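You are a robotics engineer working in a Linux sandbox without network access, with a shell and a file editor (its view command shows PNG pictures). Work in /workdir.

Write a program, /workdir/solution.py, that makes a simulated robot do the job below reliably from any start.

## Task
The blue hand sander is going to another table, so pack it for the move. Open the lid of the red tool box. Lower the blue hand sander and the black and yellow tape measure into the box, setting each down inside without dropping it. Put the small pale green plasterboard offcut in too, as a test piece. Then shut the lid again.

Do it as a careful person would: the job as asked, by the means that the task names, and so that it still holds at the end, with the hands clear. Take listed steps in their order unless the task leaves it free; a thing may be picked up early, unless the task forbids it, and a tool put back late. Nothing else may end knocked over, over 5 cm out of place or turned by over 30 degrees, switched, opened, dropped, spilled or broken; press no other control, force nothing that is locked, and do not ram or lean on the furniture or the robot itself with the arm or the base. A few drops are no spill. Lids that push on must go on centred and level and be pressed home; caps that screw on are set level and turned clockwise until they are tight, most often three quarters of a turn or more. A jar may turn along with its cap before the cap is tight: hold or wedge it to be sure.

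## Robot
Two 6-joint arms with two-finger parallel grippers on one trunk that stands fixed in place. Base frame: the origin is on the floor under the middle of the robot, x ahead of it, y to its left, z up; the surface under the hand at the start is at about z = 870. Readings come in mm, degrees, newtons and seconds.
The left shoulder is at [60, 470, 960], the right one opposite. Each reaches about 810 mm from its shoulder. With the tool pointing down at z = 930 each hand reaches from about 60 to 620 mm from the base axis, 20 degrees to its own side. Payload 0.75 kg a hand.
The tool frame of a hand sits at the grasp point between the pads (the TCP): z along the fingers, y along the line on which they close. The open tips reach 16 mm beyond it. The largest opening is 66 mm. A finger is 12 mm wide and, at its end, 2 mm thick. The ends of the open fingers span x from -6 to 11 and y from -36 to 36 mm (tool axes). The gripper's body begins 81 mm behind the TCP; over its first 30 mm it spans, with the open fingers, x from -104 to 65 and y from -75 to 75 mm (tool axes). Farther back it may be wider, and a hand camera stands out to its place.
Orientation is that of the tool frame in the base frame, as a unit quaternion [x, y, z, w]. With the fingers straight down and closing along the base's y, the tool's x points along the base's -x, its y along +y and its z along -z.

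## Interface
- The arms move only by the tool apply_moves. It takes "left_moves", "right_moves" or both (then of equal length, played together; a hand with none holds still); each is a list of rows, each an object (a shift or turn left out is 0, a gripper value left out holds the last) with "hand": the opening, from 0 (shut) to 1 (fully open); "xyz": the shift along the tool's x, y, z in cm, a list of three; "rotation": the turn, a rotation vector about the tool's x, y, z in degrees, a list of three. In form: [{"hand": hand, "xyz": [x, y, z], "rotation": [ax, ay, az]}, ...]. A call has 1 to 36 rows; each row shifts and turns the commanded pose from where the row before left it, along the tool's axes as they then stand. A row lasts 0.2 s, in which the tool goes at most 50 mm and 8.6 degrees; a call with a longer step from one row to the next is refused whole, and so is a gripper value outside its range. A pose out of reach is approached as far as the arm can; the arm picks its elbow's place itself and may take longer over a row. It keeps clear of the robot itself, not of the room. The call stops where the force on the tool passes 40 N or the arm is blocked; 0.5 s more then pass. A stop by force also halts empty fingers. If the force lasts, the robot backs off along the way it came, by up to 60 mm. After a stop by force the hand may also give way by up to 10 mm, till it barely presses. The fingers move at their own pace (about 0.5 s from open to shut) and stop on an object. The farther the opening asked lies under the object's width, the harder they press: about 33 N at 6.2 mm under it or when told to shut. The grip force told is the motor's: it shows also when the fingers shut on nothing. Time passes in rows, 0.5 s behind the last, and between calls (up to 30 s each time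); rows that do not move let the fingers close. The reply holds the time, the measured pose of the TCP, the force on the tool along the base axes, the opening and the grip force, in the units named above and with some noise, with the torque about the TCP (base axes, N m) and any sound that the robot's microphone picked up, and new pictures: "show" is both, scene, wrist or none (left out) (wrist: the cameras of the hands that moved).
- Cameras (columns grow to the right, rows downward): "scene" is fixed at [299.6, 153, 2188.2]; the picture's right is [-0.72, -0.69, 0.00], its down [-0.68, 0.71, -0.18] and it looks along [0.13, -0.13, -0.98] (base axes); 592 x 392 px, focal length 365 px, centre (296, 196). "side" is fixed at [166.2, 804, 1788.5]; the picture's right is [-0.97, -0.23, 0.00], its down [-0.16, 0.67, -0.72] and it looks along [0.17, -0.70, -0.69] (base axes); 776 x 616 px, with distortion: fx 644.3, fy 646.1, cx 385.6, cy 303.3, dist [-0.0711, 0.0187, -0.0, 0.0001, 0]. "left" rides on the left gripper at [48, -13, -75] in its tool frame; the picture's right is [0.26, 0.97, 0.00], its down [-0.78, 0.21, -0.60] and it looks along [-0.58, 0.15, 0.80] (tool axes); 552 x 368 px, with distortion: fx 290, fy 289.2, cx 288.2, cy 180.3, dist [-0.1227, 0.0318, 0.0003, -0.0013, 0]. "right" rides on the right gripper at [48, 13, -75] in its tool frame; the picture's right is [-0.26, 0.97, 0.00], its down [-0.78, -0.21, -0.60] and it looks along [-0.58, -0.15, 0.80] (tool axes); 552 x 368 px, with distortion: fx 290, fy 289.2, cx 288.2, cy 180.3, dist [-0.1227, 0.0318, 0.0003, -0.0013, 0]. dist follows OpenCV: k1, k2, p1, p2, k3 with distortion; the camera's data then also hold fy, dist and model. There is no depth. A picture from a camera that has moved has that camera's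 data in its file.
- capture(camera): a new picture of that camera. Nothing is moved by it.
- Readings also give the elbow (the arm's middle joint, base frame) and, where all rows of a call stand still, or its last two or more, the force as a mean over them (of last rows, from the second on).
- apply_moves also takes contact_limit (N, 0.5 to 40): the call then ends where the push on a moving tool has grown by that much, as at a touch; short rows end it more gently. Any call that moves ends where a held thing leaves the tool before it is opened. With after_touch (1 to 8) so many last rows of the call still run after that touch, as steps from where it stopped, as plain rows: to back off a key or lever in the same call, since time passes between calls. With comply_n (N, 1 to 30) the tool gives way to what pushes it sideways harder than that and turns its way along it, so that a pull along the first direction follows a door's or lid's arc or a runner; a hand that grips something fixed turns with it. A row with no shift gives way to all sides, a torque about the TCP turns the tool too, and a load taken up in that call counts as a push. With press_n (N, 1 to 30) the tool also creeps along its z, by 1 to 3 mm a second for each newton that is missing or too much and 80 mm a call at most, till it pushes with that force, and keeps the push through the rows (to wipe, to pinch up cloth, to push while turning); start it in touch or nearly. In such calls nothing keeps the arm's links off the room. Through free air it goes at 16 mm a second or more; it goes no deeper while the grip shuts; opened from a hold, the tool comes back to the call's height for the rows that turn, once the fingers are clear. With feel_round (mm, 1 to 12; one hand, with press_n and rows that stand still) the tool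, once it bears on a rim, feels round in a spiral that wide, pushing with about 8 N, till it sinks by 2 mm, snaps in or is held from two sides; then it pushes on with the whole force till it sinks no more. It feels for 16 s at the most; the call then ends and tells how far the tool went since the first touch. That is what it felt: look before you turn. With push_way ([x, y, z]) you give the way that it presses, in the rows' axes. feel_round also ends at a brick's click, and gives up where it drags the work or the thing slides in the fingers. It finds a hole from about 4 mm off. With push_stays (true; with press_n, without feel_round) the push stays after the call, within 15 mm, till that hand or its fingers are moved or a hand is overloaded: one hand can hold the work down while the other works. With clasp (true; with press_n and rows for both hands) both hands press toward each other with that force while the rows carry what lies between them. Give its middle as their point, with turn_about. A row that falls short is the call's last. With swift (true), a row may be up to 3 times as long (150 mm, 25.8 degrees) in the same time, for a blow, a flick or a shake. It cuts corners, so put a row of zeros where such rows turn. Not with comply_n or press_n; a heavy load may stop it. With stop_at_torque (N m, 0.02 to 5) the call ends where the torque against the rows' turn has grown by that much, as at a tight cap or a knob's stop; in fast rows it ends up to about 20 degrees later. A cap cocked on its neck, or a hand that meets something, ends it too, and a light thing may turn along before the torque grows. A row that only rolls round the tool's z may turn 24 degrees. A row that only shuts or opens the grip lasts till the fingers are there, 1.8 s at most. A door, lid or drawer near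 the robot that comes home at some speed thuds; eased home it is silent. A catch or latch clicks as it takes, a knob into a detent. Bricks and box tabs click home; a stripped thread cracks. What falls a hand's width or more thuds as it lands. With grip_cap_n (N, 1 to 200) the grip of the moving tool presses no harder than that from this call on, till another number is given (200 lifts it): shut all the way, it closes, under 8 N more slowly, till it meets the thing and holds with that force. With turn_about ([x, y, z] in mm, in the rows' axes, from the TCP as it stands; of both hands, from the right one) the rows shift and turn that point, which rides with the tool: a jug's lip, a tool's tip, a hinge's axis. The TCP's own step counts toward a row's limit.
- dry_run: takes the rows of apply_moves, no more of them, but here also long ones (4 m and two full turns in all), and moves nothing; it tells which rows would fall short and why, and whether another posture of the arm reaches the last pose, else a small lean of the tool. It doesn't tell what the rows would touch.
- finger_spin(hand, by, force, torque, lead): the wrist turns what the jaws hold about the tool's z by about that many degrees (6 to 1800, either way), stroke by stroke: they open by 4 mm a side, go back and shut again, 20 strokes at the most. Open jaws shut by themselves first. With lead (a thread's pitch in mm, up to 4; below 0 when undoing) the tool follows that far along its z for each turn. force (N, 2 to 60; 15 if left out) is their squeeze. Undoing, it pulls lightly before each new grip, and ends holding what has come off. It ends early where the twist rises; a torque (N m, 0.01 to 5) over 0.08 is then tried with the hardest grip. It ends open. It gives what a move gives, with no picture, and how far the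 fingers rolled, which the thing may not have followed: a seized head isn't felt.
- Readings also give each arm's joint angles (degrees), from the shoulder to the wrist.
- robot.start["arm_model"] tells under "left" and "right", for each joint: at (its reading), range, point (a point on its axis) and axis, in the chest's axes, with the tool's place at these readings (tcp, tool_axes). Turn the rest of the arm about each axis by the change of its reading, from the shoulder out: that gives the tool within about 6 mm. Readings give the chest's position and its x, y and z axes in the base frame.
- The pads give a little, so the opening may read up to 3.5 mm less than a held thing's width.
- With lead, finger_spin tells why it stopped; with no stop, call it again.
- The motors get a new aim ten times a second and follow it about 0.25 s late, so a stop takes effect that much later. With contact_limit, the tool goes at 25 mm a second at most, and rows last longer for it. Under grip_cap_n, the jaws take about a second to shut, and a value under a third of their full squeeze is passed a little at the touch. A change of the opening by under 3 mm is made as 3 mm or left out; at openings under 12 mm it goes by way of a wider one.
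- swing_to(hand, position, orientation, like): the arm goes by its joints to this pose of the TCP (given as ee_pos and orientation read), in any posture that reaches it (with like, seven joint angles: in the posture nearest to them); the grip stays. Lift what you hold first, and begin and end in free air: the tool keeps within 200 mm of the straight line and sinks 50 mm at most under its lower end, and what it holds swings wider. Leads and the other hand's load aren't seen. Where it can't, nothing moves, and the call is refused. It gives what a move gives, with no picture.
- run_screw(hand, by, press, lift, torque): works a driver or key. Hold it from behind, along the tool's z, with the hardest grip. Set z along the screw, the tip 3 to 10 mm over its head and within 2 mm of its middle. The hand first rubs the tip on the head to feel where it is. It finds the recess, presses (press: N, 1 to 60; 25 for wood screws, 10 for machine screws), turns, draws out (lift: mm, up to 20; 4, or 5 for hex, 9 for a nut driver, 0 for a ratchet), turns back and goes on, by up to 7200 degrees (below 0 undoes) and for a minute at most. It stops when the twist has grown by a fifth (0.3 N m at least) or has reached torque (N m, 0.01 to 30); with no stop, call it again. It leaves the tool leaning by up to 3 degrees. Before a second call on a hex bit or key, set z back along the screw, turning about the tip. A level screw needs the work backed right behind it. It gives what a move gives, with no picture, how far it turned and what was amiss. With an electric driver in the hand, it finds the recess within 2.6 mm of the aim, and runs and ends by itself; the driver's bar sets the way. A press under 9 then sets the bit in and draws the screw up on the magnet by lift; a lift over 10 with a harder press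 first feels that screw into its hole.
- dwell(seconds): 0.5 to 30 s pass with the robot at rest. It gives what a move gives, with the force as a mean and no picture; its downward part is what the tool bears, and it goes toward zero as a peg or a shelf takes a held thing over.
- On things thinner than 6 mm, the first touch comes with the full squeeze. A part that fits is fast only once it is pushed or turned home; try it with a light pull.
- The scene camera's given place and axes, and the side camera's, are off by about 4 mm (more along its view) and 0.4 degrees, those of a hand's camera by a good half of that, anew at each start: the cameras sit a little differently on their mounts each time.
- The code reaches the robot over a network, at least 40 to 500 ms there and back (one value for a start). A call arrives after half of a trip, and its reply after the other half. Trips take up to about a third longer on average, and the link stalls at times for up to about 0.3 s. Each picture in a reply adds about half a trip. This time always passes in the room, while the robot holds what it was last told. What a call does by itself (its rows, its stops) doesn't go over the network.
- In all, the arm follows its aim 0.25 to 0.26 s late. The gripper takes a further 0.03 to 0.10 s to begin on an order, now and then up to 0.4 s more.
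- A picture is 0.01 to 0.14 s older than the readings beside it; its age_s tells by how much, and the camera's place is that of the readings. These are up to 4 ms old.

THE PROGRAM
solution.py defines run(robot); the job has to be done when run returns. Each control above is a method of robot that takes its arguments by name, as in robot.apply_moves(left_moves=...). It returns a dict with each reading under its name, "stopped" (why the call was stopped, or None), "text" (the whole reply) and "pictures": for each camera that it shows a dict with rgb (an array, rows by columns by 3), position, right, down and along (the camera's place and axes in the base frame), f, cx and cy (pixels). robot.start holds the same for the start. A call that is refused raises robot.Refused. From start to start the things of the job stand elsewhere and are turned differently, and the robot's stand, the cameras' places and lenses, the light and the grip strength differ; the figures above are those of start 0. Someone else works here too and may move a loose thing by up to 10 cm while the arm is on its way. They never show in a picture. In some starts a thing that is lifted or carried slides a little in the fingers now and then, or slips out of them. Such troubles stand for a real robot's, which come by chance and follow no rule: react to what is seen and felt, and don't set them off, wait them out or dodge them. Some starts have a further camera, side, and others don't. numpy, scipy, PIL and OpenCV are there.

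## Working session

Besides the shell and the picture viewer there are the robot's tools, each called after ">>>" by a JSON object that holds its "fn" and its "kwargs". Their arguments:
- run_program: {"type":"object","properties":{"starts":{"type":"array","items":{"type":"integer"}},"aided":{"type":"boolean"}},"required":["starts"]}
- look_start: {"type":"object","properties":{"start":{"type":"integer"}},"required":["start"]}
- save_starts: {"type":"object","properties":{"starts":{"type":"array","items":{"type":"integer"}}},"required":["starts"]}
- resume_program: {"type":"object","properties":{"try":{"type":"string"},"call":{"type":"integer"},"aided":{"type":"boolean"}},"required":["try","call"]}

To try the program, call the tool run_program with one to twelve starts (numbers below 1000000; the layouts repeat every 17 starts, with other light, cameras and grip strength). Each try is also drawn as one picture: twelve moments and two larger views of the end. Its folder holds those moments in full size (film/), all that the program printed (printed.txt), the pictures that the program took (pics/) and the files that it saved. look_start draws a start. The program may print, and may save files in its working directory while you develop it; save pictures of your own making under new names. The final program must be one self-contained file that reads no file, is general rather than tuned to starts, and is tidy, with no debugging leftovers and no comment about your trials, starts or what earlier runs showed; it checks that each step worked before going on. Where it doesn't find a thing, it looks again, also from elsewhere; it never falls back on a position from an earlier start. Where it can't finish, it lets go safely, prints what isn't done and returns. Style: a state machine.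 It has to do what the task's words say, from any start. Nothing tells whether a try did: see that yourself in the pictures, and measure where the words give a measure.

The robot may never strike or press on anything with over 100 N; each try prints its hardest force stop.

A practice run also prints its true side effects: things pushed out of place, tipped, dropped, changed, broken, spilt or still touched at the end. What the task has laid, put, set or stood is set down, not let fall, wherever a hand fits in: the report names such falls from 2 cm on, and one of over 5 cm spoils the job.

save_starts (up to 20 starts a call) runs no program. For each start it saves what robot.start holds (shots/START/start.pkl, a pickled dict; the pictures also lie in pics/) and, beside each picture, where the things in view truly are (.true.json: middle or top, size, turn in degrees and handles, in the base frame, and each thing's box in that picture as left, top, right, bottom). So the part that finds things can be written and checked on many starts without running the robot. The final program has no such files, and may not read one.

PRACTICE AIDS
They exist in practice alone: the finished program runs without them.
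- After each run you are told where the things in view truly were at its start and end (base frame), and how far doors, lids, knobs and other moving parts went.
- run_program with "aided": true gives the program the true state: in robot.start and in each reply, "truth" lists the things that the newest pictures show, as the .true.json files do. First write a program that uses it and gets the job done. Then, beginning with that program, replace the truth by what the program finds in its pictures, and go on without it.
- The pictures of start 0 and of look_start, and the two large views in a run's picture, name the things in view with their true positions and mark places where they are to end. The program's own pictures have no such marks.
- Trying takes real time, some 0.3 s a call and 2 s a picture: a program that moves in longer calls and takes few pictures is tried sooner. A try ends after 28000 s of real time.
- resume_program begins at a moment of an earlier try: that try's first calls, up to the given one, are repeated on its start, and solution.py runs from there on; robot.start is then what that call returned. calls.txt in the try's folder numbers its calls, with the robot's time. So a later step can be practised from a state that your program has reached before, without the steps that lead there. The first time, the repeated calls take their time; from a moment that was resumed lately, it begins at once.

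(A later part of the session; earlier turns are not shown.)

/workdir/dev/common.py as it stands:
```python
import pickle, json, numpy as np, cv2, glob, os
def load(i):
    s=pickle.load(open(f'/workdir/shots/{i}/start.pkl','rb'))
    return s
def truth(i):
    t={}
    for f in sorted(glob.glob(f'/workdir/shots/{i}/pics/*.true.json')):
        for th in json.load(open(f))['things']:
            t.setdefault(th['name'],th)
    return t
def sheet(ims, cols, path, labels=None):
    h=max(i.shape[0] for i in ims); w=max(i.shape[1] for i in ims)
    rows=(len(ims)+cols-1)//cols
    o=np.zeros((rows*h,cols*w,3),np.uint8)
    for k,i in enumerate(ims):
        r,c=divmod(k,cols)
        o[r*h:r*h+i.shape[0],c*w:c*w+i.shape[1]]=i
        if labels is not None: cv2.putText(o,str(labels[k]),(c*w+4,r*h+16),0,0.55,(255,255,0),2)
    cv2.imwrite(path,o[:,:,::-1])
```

View /workdir/view/a.png

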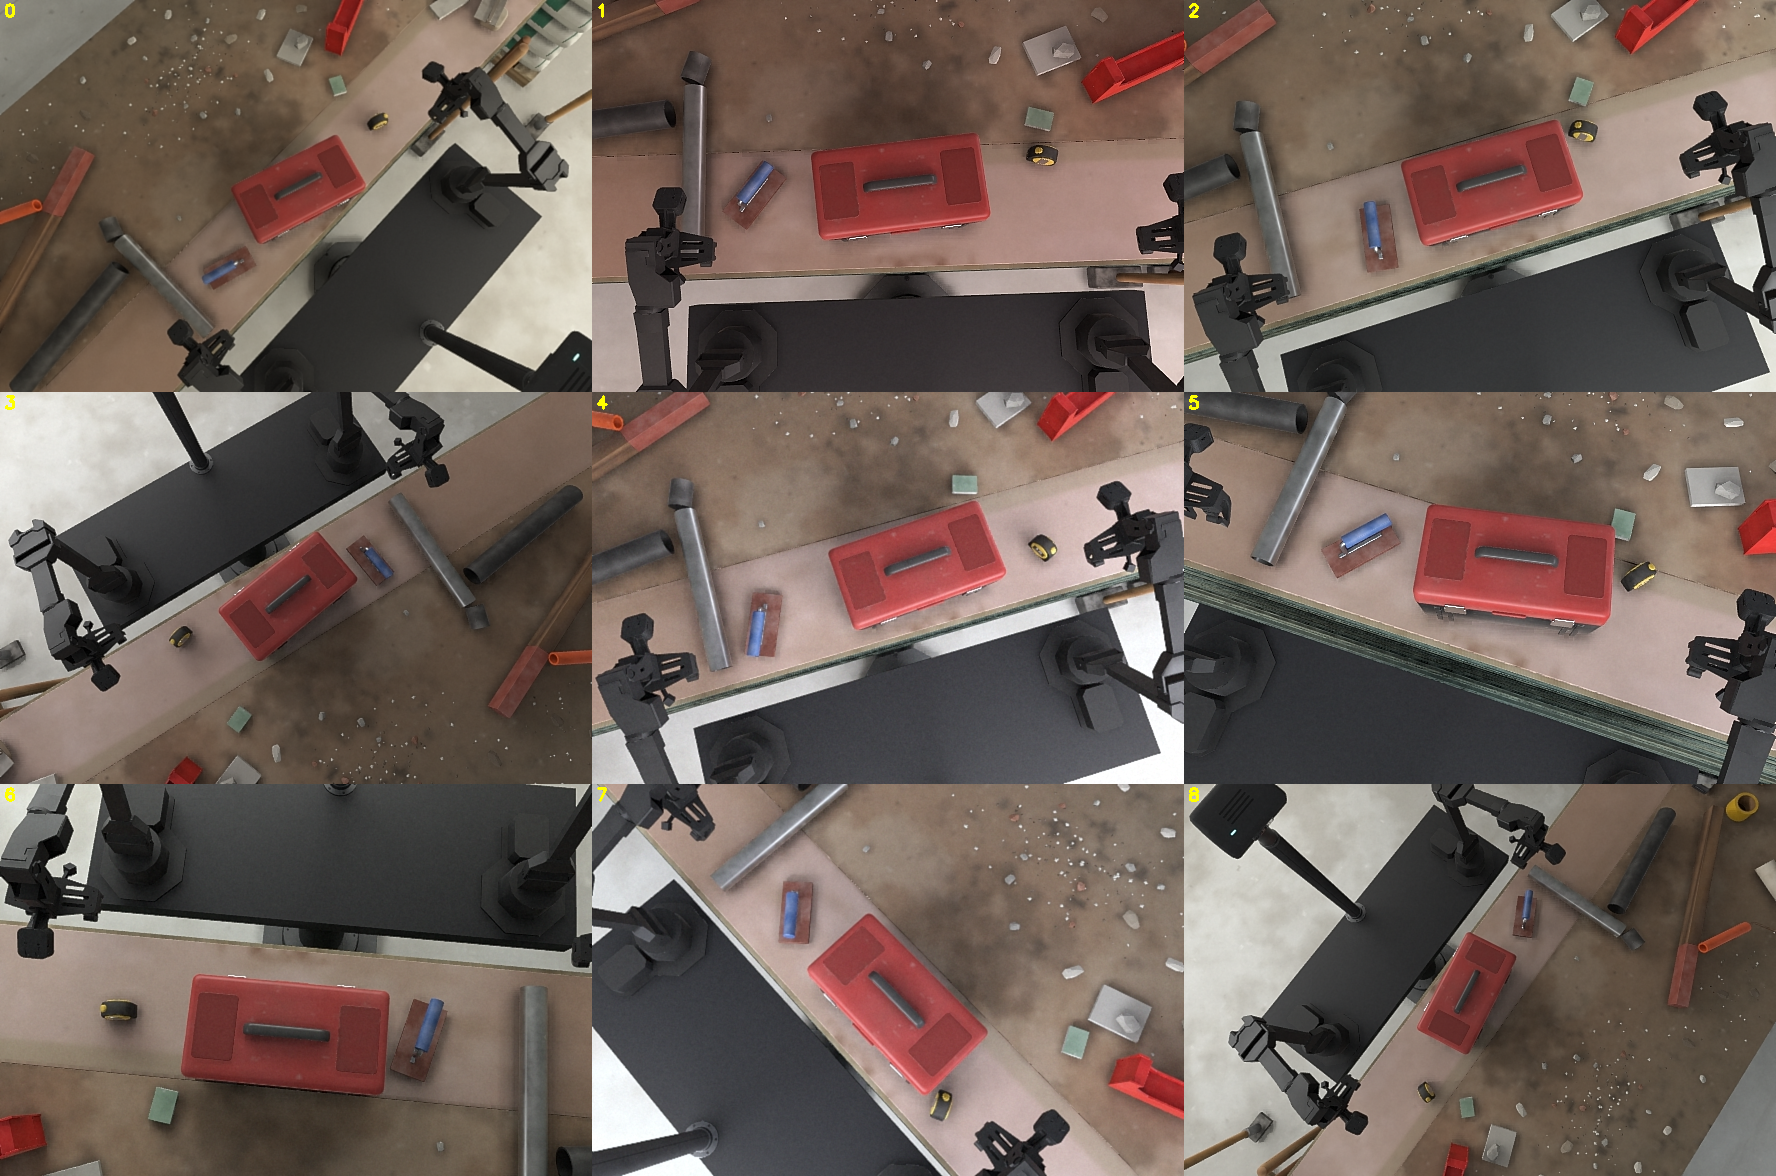

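View /workdir/view/b.png

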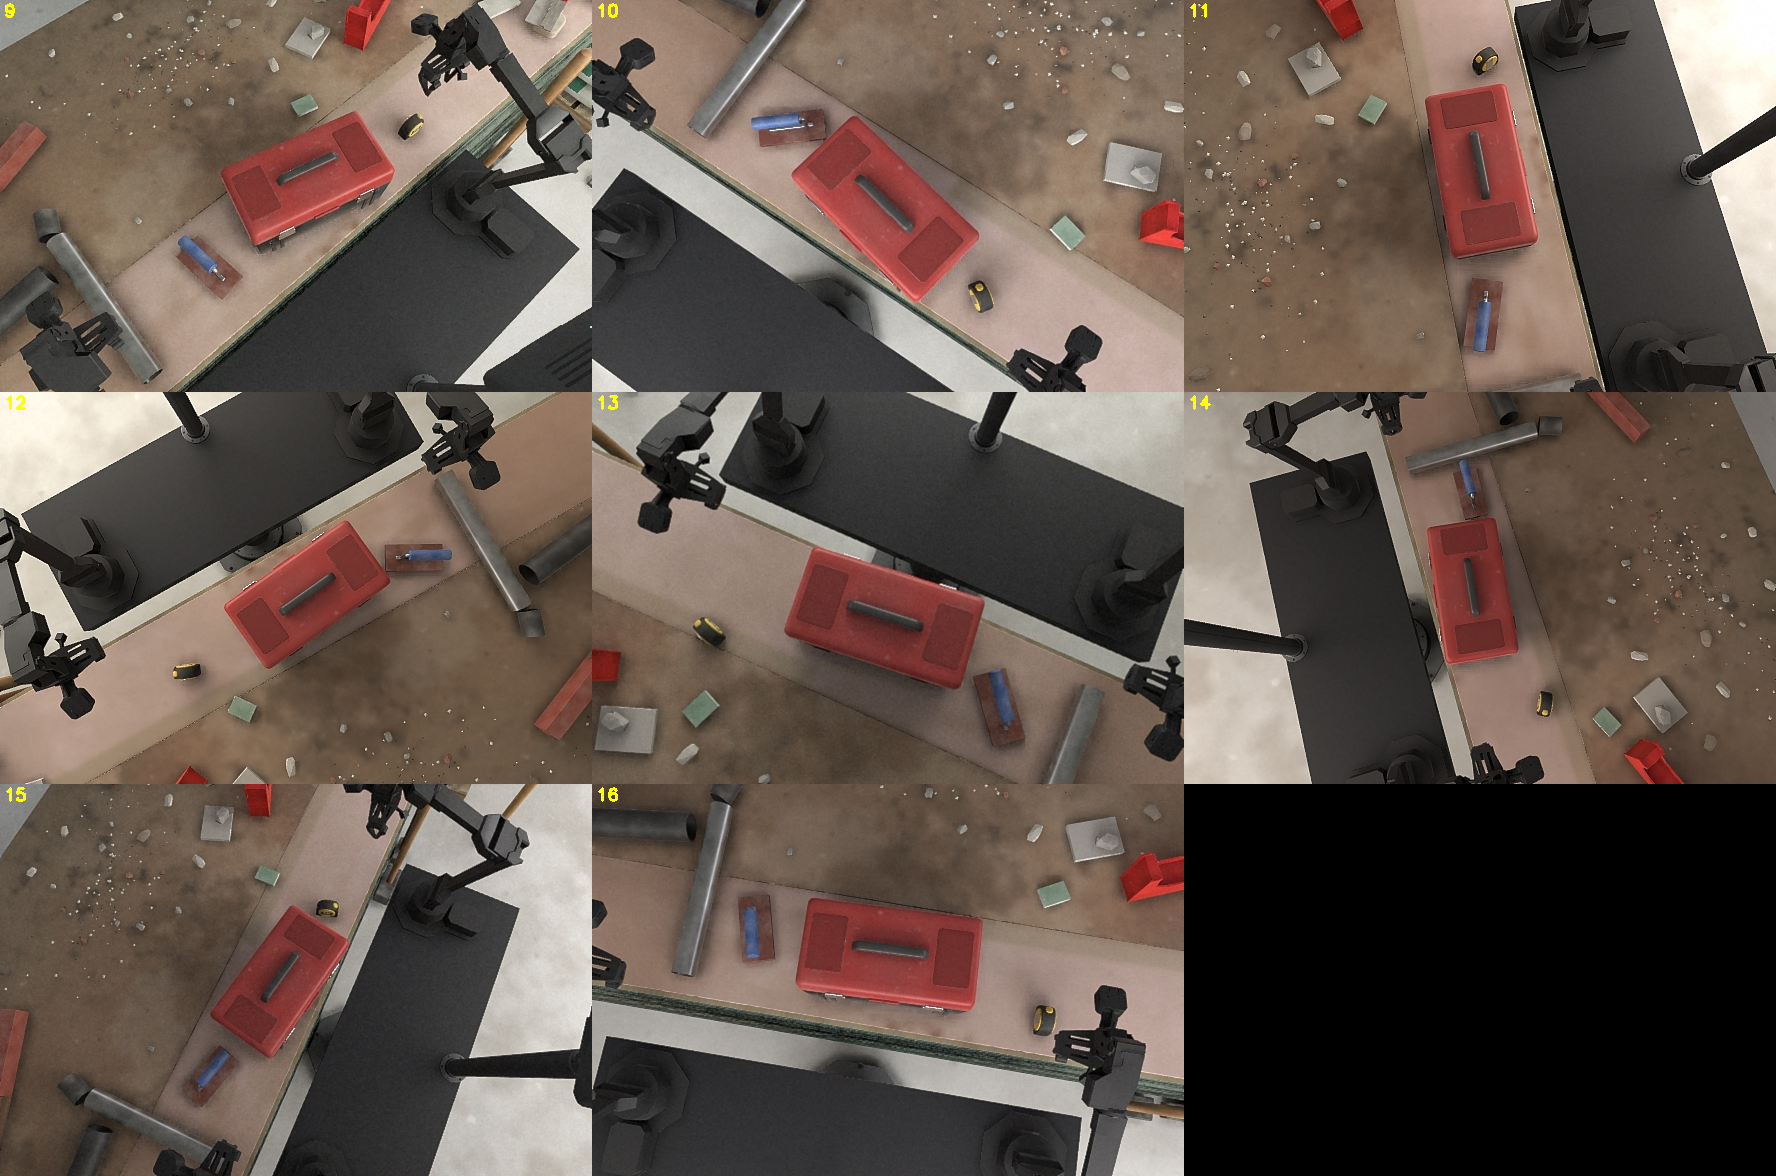

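```bash
cd /workdir; python3 -c "
import sys; sys.path.insert(0,'dev')
from common import *
ims=[]
for i in range(17):
    s=load(i); p=s['pictures']['side']
    th=[t for t in json.load(open(f'shots/{i}/pics/000_side.true.json'))['things'] if t['name'].endswith('lid')][0]
    b=th.get('box',[0,0,700,600]); cx=(b[0]+b[2])//2; cy=(b[1]+b[3])//2
    print(i,p['position'],p['f'],p['rgb'].shape)
    im=cv2.copyMakeBorder(p['rgb'],200,200,200,200,0)[cy+200-150:cy+200+150,cx+200-190:cx+200+190]
    ims.append(im)
sheet(ims,5,'view/a.png',list(range(17)))
"

```

```text
0 [ 166.2  804.  1788.5] 644.3 (616, 776, 3)
1 [ 121.5 -975.9 2032.1] 774.1 (616, 776, 3)
2 [ -747.9 -1092.7  1980.3] 774.1 (616, 776, 3)
3 [-196.8 -430.1 1844.3] 680.1 (616, 776, 3)
4 [  11.6 -749.7 1667. ] 593.2 (616, 776, 3)
5 [ 326.6 -790.9 1691.6] 644.2 (616, 776, 3)
6 [ 252.2  659.  1837.7] 771.6 (616, 776, 3)
7 [ -672.9 -1144.2  2171.4] 774.1 (616, 776, 3)
8 [ 147.  -831.7 1690.4] 651.2 (616, 776, 3)
9 [-488.6 -610.7 2030.2] 774.1 (616, 776, 3)
10 [-411.  -911.4 1883.6] 774.1 (616, 776, 3)
11 [-219.  -385.  1871.4] 693.0 (616, 776, 3)
12 [-113.1 -443.1 1850.3] 729.4 (616, 776, 3)
13 [-270.4 -525.3 2263.3] 774.1 (616, 776, 3)
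14 [-605.  -827.8 1877.9] 774.1 (616, 776, 3)
15 [ -95.2 -411.1 1930.1] 724.7 (616, 776, 3)
16 [-781.8 -968.3 2127. ] 774.1 (616, 776, 3)
```

View /workdir/view/a.png

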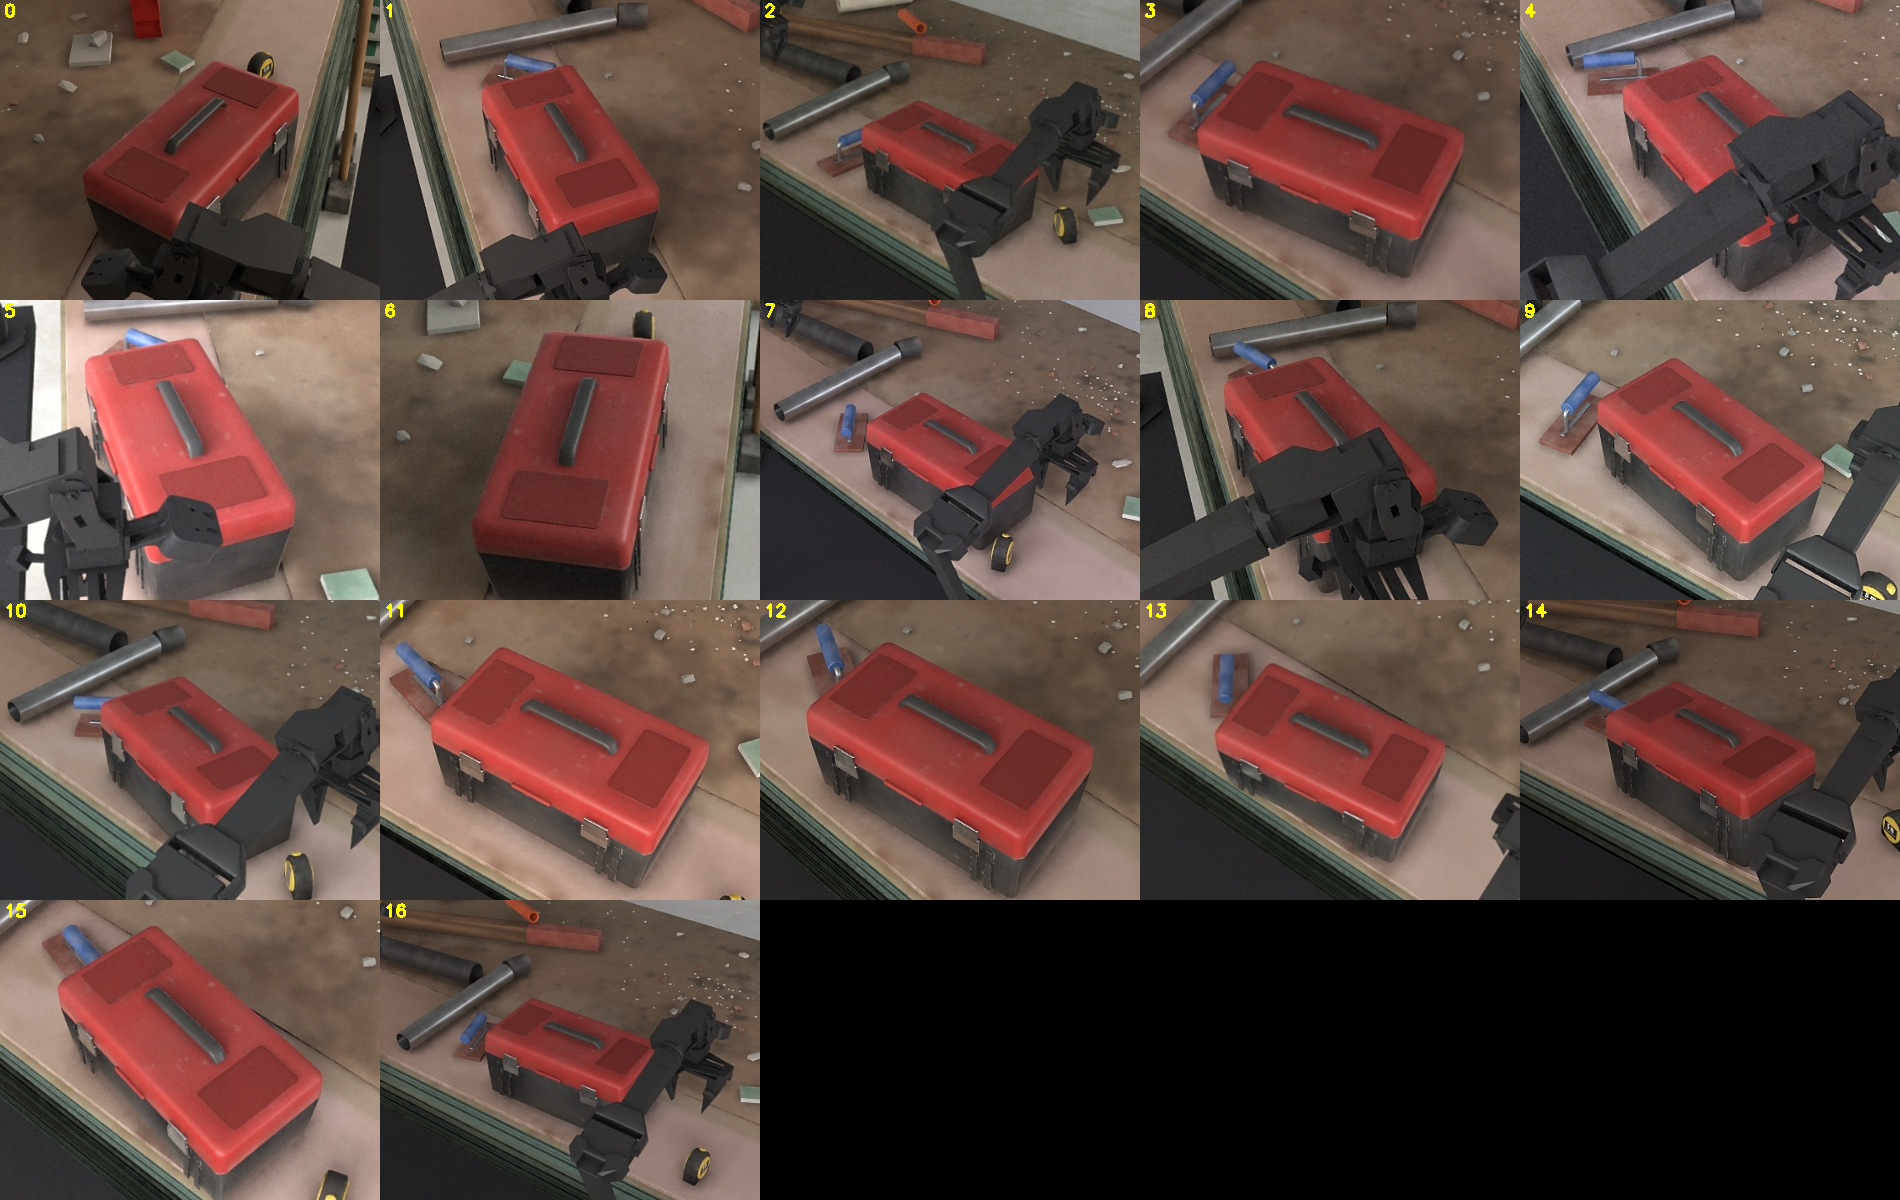

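```bash
cd /workdir; python3 -c "
import sys; sys.path.insert(0,'dev')
from common import *
ims=[]
for i in (3,12,11,6):
    s=load(i); p=s['pictures']['side']
    th=[t for t in json.load(open(f'shots/{i}/pics/000_side.true.json'))['things'] if t['name'].endswith('lid')][0]
    b=th.get('box',[0,0,700,600]); cx=(b[0]+b[2])//2; cy=(b[1]+b[3])//2+20
    im=cv2.copyMakeBorder(p['rgb'],200,200,200,200,0)[cy+200-140:cy+200+140,cx+200-160:cx+200+160]
    ims.append(cv2.resize(im,None,fx=3,fy=3,interpolation=cv2.INTER_CUBIC))
sheet(ims,2,'view/a.png')
ims=[]
for i in range(0,12):
    ims.append(load(i)['pictures']['left' if i%2 else 'right']['rgb'])
sheet(ims,3,'view/b.png',list(range(12)))
"

```

```text
(no output)
```

View /workdir/view/a.png

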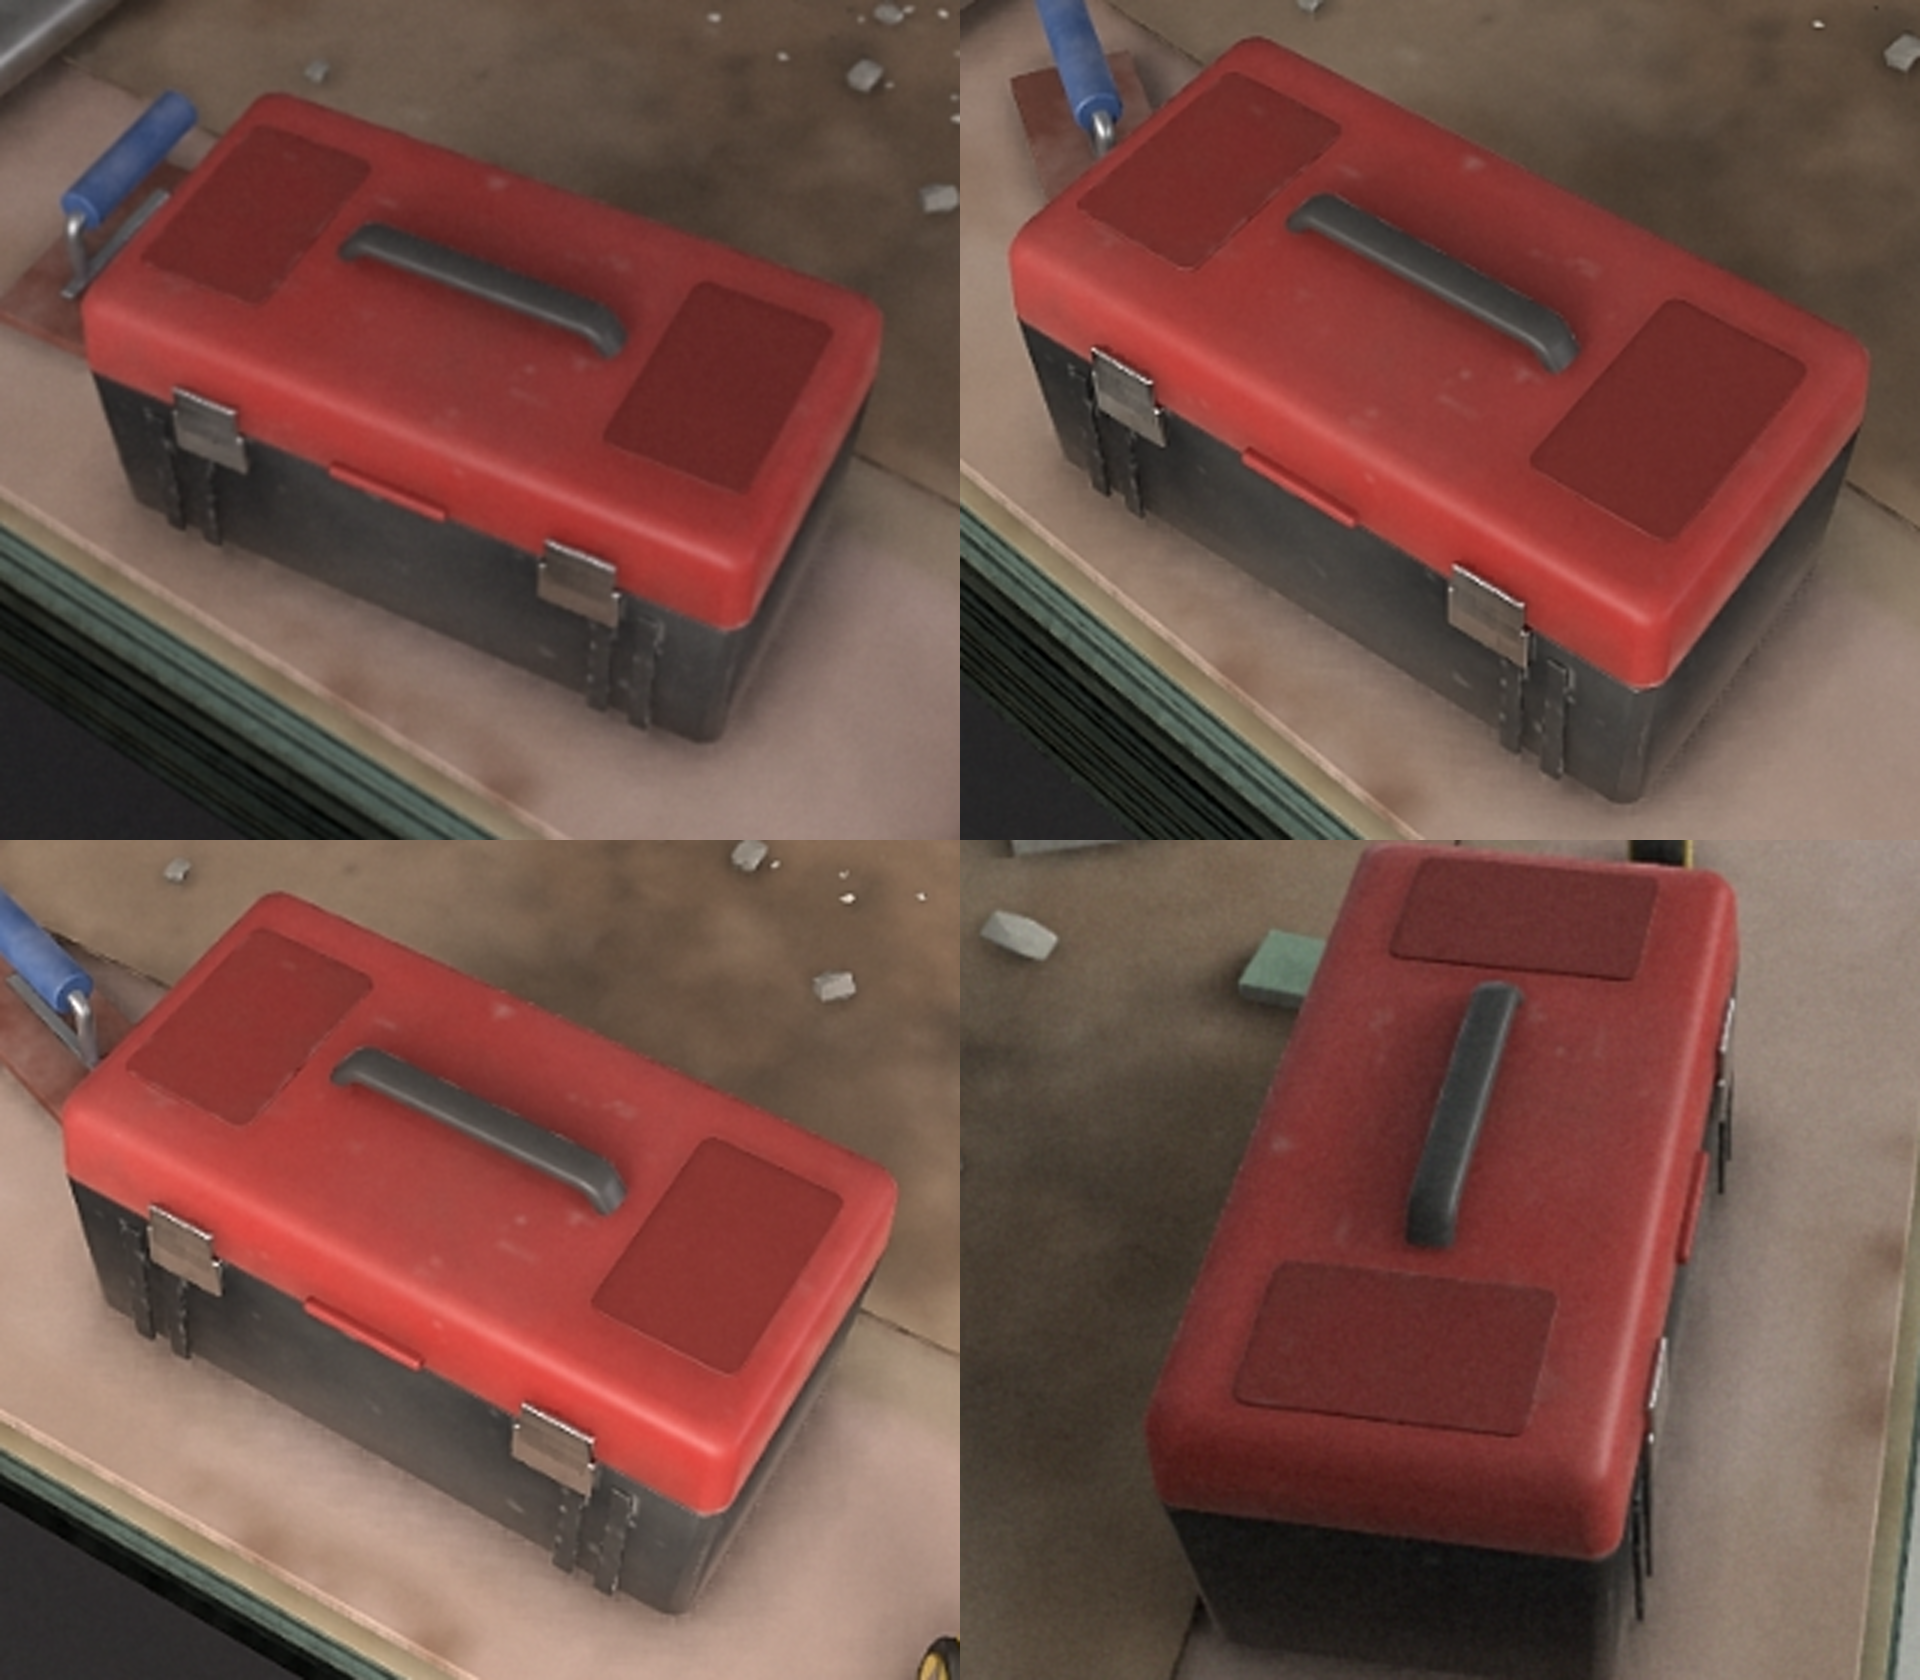

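View /workdir/view/b.png

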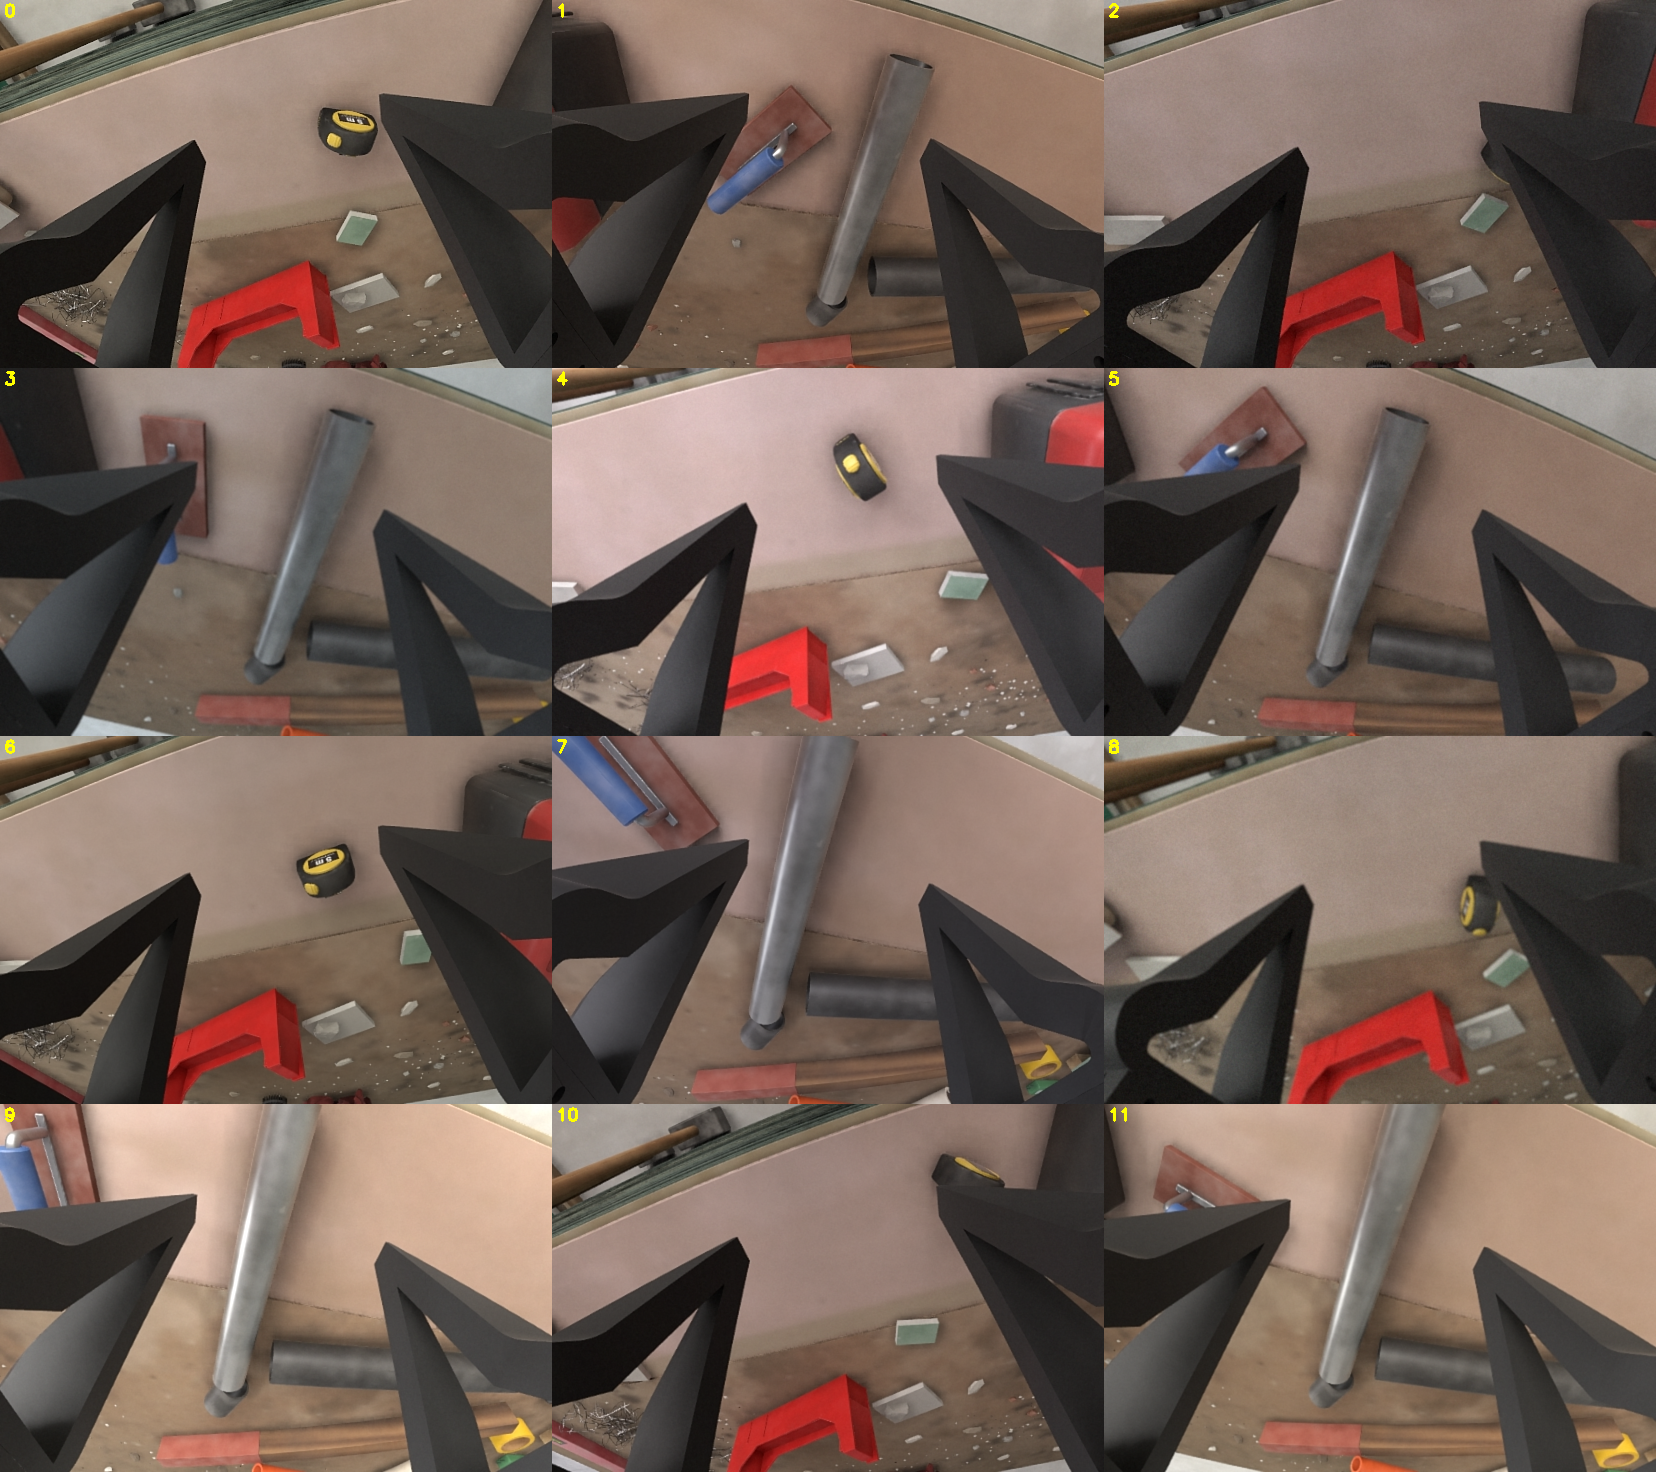

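```bash
cd /workdir; cat > dev/base.py <<'E'
import math, pickle, time
import numpy as np, cv2
from scipy.spatial.transform import Rotation as Rot

def unit(v):
    v=np.asarray(v,float); return v/np.linalg.norm(v)
def rotv(axis,deg):
    return Rot.from_rotvec(unit(axis)*math.radians(deg)).as_matrix()
def frame(z,y):
    z=unit(z); y=np.asarray(y,float); y=unit(y-z*(y@z)); return np.column_stack([np.cross(y,z),y,z])
def rvec(R): return np.degrees(Rot.from_matrix(R).as_rotvec())

class Arm:
    def __init__(s,robot,side,log):
        s.robot=robot; s.side=side; s.log=log
        s.take(robot.start); s.cp=s.p.copy(); s.cR=s.R.copy()
    def take(s,r):
        s.r=r; s.p=np.array(r[s.side+'_ee_pos']); s.R=Rot.from_quat(r[s.side+'_orientation']).as_matrix()
        s.gap=r[s.side+'_finger_gap']; s.F=np.array(r[s.side+'_wrist_force']); s.q=np.array(r[s.side+'_joint angles'])
    def rows(s,way,step=25,turn=6):
        rows=[]; p,R=s.cp,s.cR
        for (p1,R1) in way:
            w=rvec(R.T@R1); n=max(1,int(math.ceil(max(np.linalg.norm(p1-p)/step,np.linalg.norm(w)/turn))))
            d=(p1-p)/n; dR=Rot.from_rotvec(np.radians(w/n)).as_matrix()
            for k in range(n):
                rows.append({'xyz':list(map(float,R.T@d/10)),'rotation':list(map(float,w/n))}); p=p+d; R=R@dR
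        return rows,p,R
    def send(s,rows,tag='',**kw):
        r=s.robot.apply_moves(**{s.side+'_moves':rows},**kw); s.take(r); s.log.append((tag,s.side,r))
        return r
    def report(s,tag):
        r=s.r
        print(f"{tag:12s} t={r['clock']:.1f} p={s.p} dp={np.round(s.p-s.cp,1)} dR={np.round(rvec(s.R@s.cR.T),1)} F={s.F} gap={s.gap} gf={r[s.side+'_gripper_force']} q={s.q} stop={r['stopped']}")
        extra=[l for l in r['text'].split('\n') if not l.startswith(('left_','right_','chest','clock'))]
        if extra: print('      ',extra)
        for t in r.get('truth',[]) or []:
            if isinstance(t,dict) and 'now' in t: print('       lid',t['now'],t['pivot'],t['axis'])
    def go(s,way,tag='',hand=None,step=25,turn=6,show=None,**kw):
        rows,p,R=s.rows(way,step,turn)
        if hand is not None: rows[0]['hand']=hand
        while rows:
            part,rows=rows[:36],rows[36:]
            k=dict(kw)
            if show and not rows: k['show']=show
            r=s.send(part,tag,**k)
            if r['stopped']: break
        s.cp,s.cR=p,R
        s.report(tag)
        if r['stopped']: s.cp,s.cR=s.p.copy(),s.R.copy()
        return r
    def grip(s,v,tag='grip',n=3,**kw):
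        r=s.send([{'hand':v}]+[{}]*(n-1),tag,**kw); s.report(tag); return r
    def settle(s,p,R,tag='settle',n=2,**kw):
        for k in range(n):
            s.go([(s.cp+(p-s.p),R@s.R.T@s.cR)],tag,**(kw if k==n-1 else {}))
def thing(r,name):
    return [t for t in r['truth'] if t['name']==name][0]
E
cat > dev/e1.py <<'E'
def run(robot):
    log=[]
    try: body(robot,log)
    finally: pickle.dump((robot.start,log),open('log.pkl','wb'))
def body(robot,log):
    import os; print(os.getcwd(), [a for a in dir(robot) if not a.startswith('_')])
    print(robot.start['truth'])
    A=Arm(robot,'right',log)
    lid=thing(robot.start,"fitter's tool box lid")
    ax=unit(lid['axis']); up=np.array([0,0,1.]); fw=np.cross(ax,up); H=np.array(lid['pivot'])
    def L(a,b,c): return H+fw*a+ax*b+up*c
    for k in range(3): A.go([(A.cp,A.cR)],'still')
    # look at the front
    R=frame(fw*0.5+ax*0.5-up*0.7,ax)
    A.go([(L(-230,-150,150),R)],'look1',show='both')
    A.go([(A.cp,A.cR)],'still')
    R=frame(fw*0.55+ax*0.45-up*0.7,-fw)
    print(R)
    R=frame(fw*0.4+ax*0.6-up*0.7,np.cross(ax,up)*-1)
    G=L(-107,-30,72)
    A.go([(G-R[:,2]*90,R)],'pre',show='both')
    A.settle(G-R[:,2]*90,R,show='both')
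    r=robot.capture(camera='side'); print(r.keys(), r['text']); log.append(('cap','',r))
    r=robot.dry_run(right_moves=[{'xyz':[0,0,30]}]); print(r)
E
cat dev/base.py dev/e1.py > solution.py
```

```text
(no output)
```

>>> {"fn": "run_program", "kwargs": {"starts": [4], "aided": true}}

```text
start 4: the program ran to its end; ended at 12 s after 10 calls; force stops 0; side effects: none; picture: runs/002_start4/film.png
truly, at the start (base frame, mm): fitter's tool box lid middle [411.0, -89.0, 1037.0], turned to -0.0 degrees (shut 0.0, open 105.0); hand sander middle [391.0, 343.0, 911.0], turned -21.0 degrees; fitter's tool box middle [412.0, -89.0, 931.0], turned -87.0 degrees; tape measure middle [383.0, -456.0, 903.0], turned -154.0 degrees; plasterboard offcut middle [624.0, -307.0, 880.0], turned -107.0 degrees; steel pipe middle [527.0, 472.0, 902.0], turned -90.0 degrees
truly, at the end (base frame, mm): fitter's tool box lid middle [411.0, -89.0, 1037.0], turned to -0.0 degrees (shut 0.0, open 105.0); hand sander middle [391.0, 343.0, 911.0], turned -21.0 degrees; fitter's tool box middle [412.0, -89.0, 931.0], turned -87.0 degrees; tape measure middle [383.0, -456.0, 903.0], turned -154.0 degrees; plasterboard offcut middle [624.0, -307.0, 880.0], turned -107.0 degrees; steel pipe middle [527.0, 472.0, 902.0], turned -90.0 degrees
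truly, parts that move: fitter's tool box lid turns from 0 (shut) to 105 (open) degrees: -0 at the start, -0 to -0 on the way, -0 at the end
 t=6.2 p=[ 299.1 -243.5 1141.9] dp=[ 1.7  3.  -2.1] dR=[-0.9  0.4 -0.2] F=[6.1 4.  6.9] gap=66.0 gf=0.0 q=[ 40.2 -31.7   0.  114.4   6.7  53.5  25. ] stop=None
       ["right joints allow a turn about the tool's z of: [150.0, -200.0]"]
       lid -0.0 [518.0, -83.0, 994.0] [-0.06, 1.0, 0.0]
[[ 0.05038011 -0.85061415  0.5233712 ]
 [-0.83966843  0.24766238  0.48334281]
 [-0.54075759 -0.46380914 -0.70175659]]
pre          t=9.2 p=[ 377.9 -177.1 1126.1] dp=[-2.5 -2.  -2.6] dR=[-0.3 -0.2 -0.2] F=[-9.7 -5.5 -6.7] gap=66.0 gf=0.0 q=[ 34.9 -11.5   0.  101.5  22.7  49.5 -58.2] stop=None
       ["right joints allow a turn about the tool's z of: [230.0, -110.0]"]
       lid -0.0 [518.0, -83.0, 994.0] [-0.06, 1.0, 0.0]
settle       t=10.3 p=[ 381.  -174.7 1128.6] dp=[-2.  -1.5 -2.7] dR=[-0.5 -0.1  0. ] F=[-11.   -5.4  -7.1] gap=66.0 gf=0.0 q=[ 34.5 -10.7   0.  100.2  23.6  50.2 -59. ] stop=None
       ["right joints allow a turn about the tool's z of: [230.0, -110.0]"]
       lid -0.0 [518.0, -83.0, 994.0] [-0.06, 1.0, 0.0]
settle       t=11.2 p=[ 381.1 -174.6 1128.8] dp=[-1.3 -1.  -2.6] dR=[-0.6  0.   0.3] F=[-10.7  -5.6  -6.2] gap=66.0 gf=0.1 q=[ 34.5 -10.7   0.  100.2  23.7  50.3 -59. ] stop=None
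       ["right joints allow a turn about the tool's z of: [230.0, -110.0]"]
       lid -0.0 [518.0, -83.0, 994.0] [-0.06, 1.0, 0.0]
dict_keys(['stopped', 'text', 'taken', 'truth', 'pictures']) taken
{'stopped': None, 'text': 'every row is in reach', 'every row is in reach': '', 'truth': [{'name': "fitter's tool box lid", 'centre': [411.0, -89.0, 1037.0], 'handles': [[305.0, -96.0, 1000.0]], 'moves': 'turns', 'axis': [-0.06, 1.0, 0.0], 'pivot': [518.0, -83.0, 994.0], 'now': -0.0, 'shut_open': [0.0, 105.0]}, {'name': 'hand sander', 'centre': [391.0, 343.0, 911.0], 'size': [171.0, 80.0, 83.0], 'yaw': -21.0, 'tilt': 0, 'foot_top_z': [870.0, 953.0], 'handles': [[365.0, 354.0, 938.0]]}, {'name': "fitter's tool box", 'centre': [412.0, -89.0, 931.0], 'size': [400.0, 208.0, 123.0], 'yaw': -87.0, 'tilt': 0, 'foot_top_z': [870.0, 993.0]}, {'name': 'tape measure', 'centre': [383.0, -456.0, 903.0], 'size': [72.0, 32.0, 67.0], 'yaw': -154.0, 'tilt': 0, 'foot_top_z': [870.0, 937.0]}, {'name': 'plasterboard offcut', 'centre': [624.0, -307.0, 880.0], 'size': [70.0, 50.0, 12.0], 'yaw': -107.0, 'tilt': 0, 'foot_top_z': [874.0, 886.0]}, {'name': 'steel pipe', 'centre': [527.0, 472.0, 902.0], 'size': [58.0, 446.0, 64.0], 'yaw': -90.0, 'tilt': 0, 'foot_top_z': [870.0, 934.0]}], 'pictures': {}}
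```

```bash
cd /workdir; ls -R runs/002_start4 | head -60; cut -c1-330 runs/002_start4/printed.txt | head -30; cat runs/002_start4/calls.txt | cut -c1-200
```

```text
runs/002_start4:
calls.txt
film
film.png
log.pkl
pics
printed.txt
solution.py

runs/002_start4/film:
00_0s.png
01_0s.png
02_5s.png
03_5s.png
04_5s.png
05_9s.png
06_9s.png
07_11s.png
08_11s.png
09_11s.png
10_12s.png
11_12s.png

runs/002_start4/pics:
000_left.json
000_left.png
000_right.json
000_right.png
000_scene.json
000_scene.png
000_side.json
000_side.png
004_right.json
004_right.png
004_scene.json
004_scene.png
006_right.json
006_right.png
006_scene.json
006_scene.png
008_right.json
008_right.png
008_scene.json
008_scene.png
009_side.json
009_side.png
/workdir/runs/002_start4 ['Refused', 'start']
[{'name': "fitter's tool box lid", 'centre': [411.0, -89.0, 1037.0], 'handles': [[305.0, -96.0, 1000.0]], 'moves': 'turns', 'axis': [-0.06, 1.0, 0.0], 'pivot': [518.0, -83.0, 994.0], 'now': -0.0, 'shut_open': [0.0, 105.0]}, {'name': 'hand sander', 'centre': [391.0, 343.0, 911.0], 'size': [171.0, 80.0, 83.0], 'yaw': -21.0, 'tilt'
still        t=0.9 p=[ 300.5 -470.3 1158.8] dp=[0.  0.2 0. ] dR=[0. 0. 0.] F=[-1.7 -2.3 -1.3] gap=66.0 gf=0.1 q=[ 0.000e+00 -1.930e+01  0.000e+00  9.070e+01 -1.000e-01  1.089e+02
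  2.000e-01] stop=None
       ["right joints allow a turn about the tool's z of: [170.0, -170.0]"]
       lid -0.0 [518.0, -83.0, 994.0] [-0.06, 1.0, 0.0]
still        t=1.8 p=[ 300.4 -470.3 1158.8] dp=[-0.1  0.2  0. ] dR=[0. 0. 0.] F=[-0.4 -1.8 -2.1] gap=66.0 gf=0.0 q=[ 0.000e+00 -1.930e+01  0.000e+00  9.070e+01 -1.000e-01  1.089e+02
  2.000e-01] stop=None
       ["right joints allow a turn about the tool's z of: [170.0, -170.0]"]
       lid -0.0 [518.0, -83.0, 994.0] [-0.06, 1.0, 0.0]
still        t=2.6 p=[ 300.4 -470.3 1158.9] dp=[-0.1  0.2  0.1] dR=[0. 0. 0.] F=[ 0.  -0.7 -1.8] gap=66.0 gf=0.1 q=[ 1.000e-01 -1.930e+01  0.000e+00  9.070e+01 -1.000e-01  1.089e+02
  2.000e-01] stop=None
       ["right joints allow a turn about the tool's z of: [170.0, -170.0]"]
       lid -0.0 [518.0, -83.0, 994.0] [-0.06, 1.0, 0.0]
look1        t=5.1 p=[ 299.1 -244.1 1142. ] dp=[ 1.7  2.4 -2. ] dR=[-1.   0.5 -0.3] F=[7.4 4.1 7. ] gap=66.0 gf=0.0 q=[ 40.1 -31.7   0.  114.3   6.7  53.8  25. ] stop=None
       ["right joints allow a turn about the tool's z of: [150.0, -200.0]"]
       lid -0.0 [518.0, -83.0, 994.0] [-0.06, 1.0, 0.0]
still        t=6.2 p=[ 299.1 -243.5 1141.9] dp=[ 1.7  3.  -2.1] dR=[-0.9  0.4 -0.2] F=[6.1 4.  6.9] gap=66.0 gf=0.0 q=[ 40.2 -31.7   0.  114.4   6.7  53.5  25. ] stop=None
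       ["right joints allow a turn about the tool's z of: [150.0, -200.0]"]
       lid -0.0 [518.0, -83.0, 994.0] [-0.06, 1.0, 0.0]
[[ 0.05038011 -0.85061415  0.5233712 ]
 [-0.83966843  0.24766238  0.48334281]
 [-0.54075759 -0.46380914 -0.70175659]]
pre          t=9.2 p=[ 377.9 -177.1 1126.1] dp=[-2.5 -2.  -2.6] dR=[-0.3 -0.2 -0.2] F=[-9.7 -5.5 -6.7] gap=66.0 gf=0.0 q=[ 34.9 -11.5   0.  101.5  22.7  49.5 -58.2] stop=None
       ["right joints allow a turn about the tool's z of: [230.0, -110.0]"]
       lid -0.0 [518.0, -83.0, 994.0] [-0.06, 1.0, 0.0]
settle       t=10.3 p=[ 381.  -174.7 1128.6] dp=[-2.  -1.5 -2.7] dR=[-0.5 -0.1  0. ] F=[-11.   -5.4  -7.1] gap=66.0 gf=0.0 q=[ 34.5 -10.7   0.  100.2  23.6  50.2 -59. ] stop=None
       ["right joints allow a turn about the tool's z of: [230.0, -110.0]"]
       lid -0.0 [518.0, -83.0, 994.0] [-0.06, 1.0, 0.0]
settle       t=11.2 p=[ 381.1 -174.6 1128.8] dp=[-1.3 -1.  -2.6] dR=[-0.6  0.   0.3] F=[-10.7  -5.6  -6.2] gap=66.0 gf=0.1 q=[ 34.5 -10.7   0.  100.2  23.7  50.3 -59. ] stop=None
1 0.9 s apply_moves
2 1.8 s apply_moves
3 2.6 s apply_moves
4 5.1 s apply_moves
5 6.2 s apply_moves
6 9.2 s apply_moves
7 10.3 s apply_moves
8 11.2 s apply_moves
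9 11.5 s capture
10 11.7 s dry_run
```

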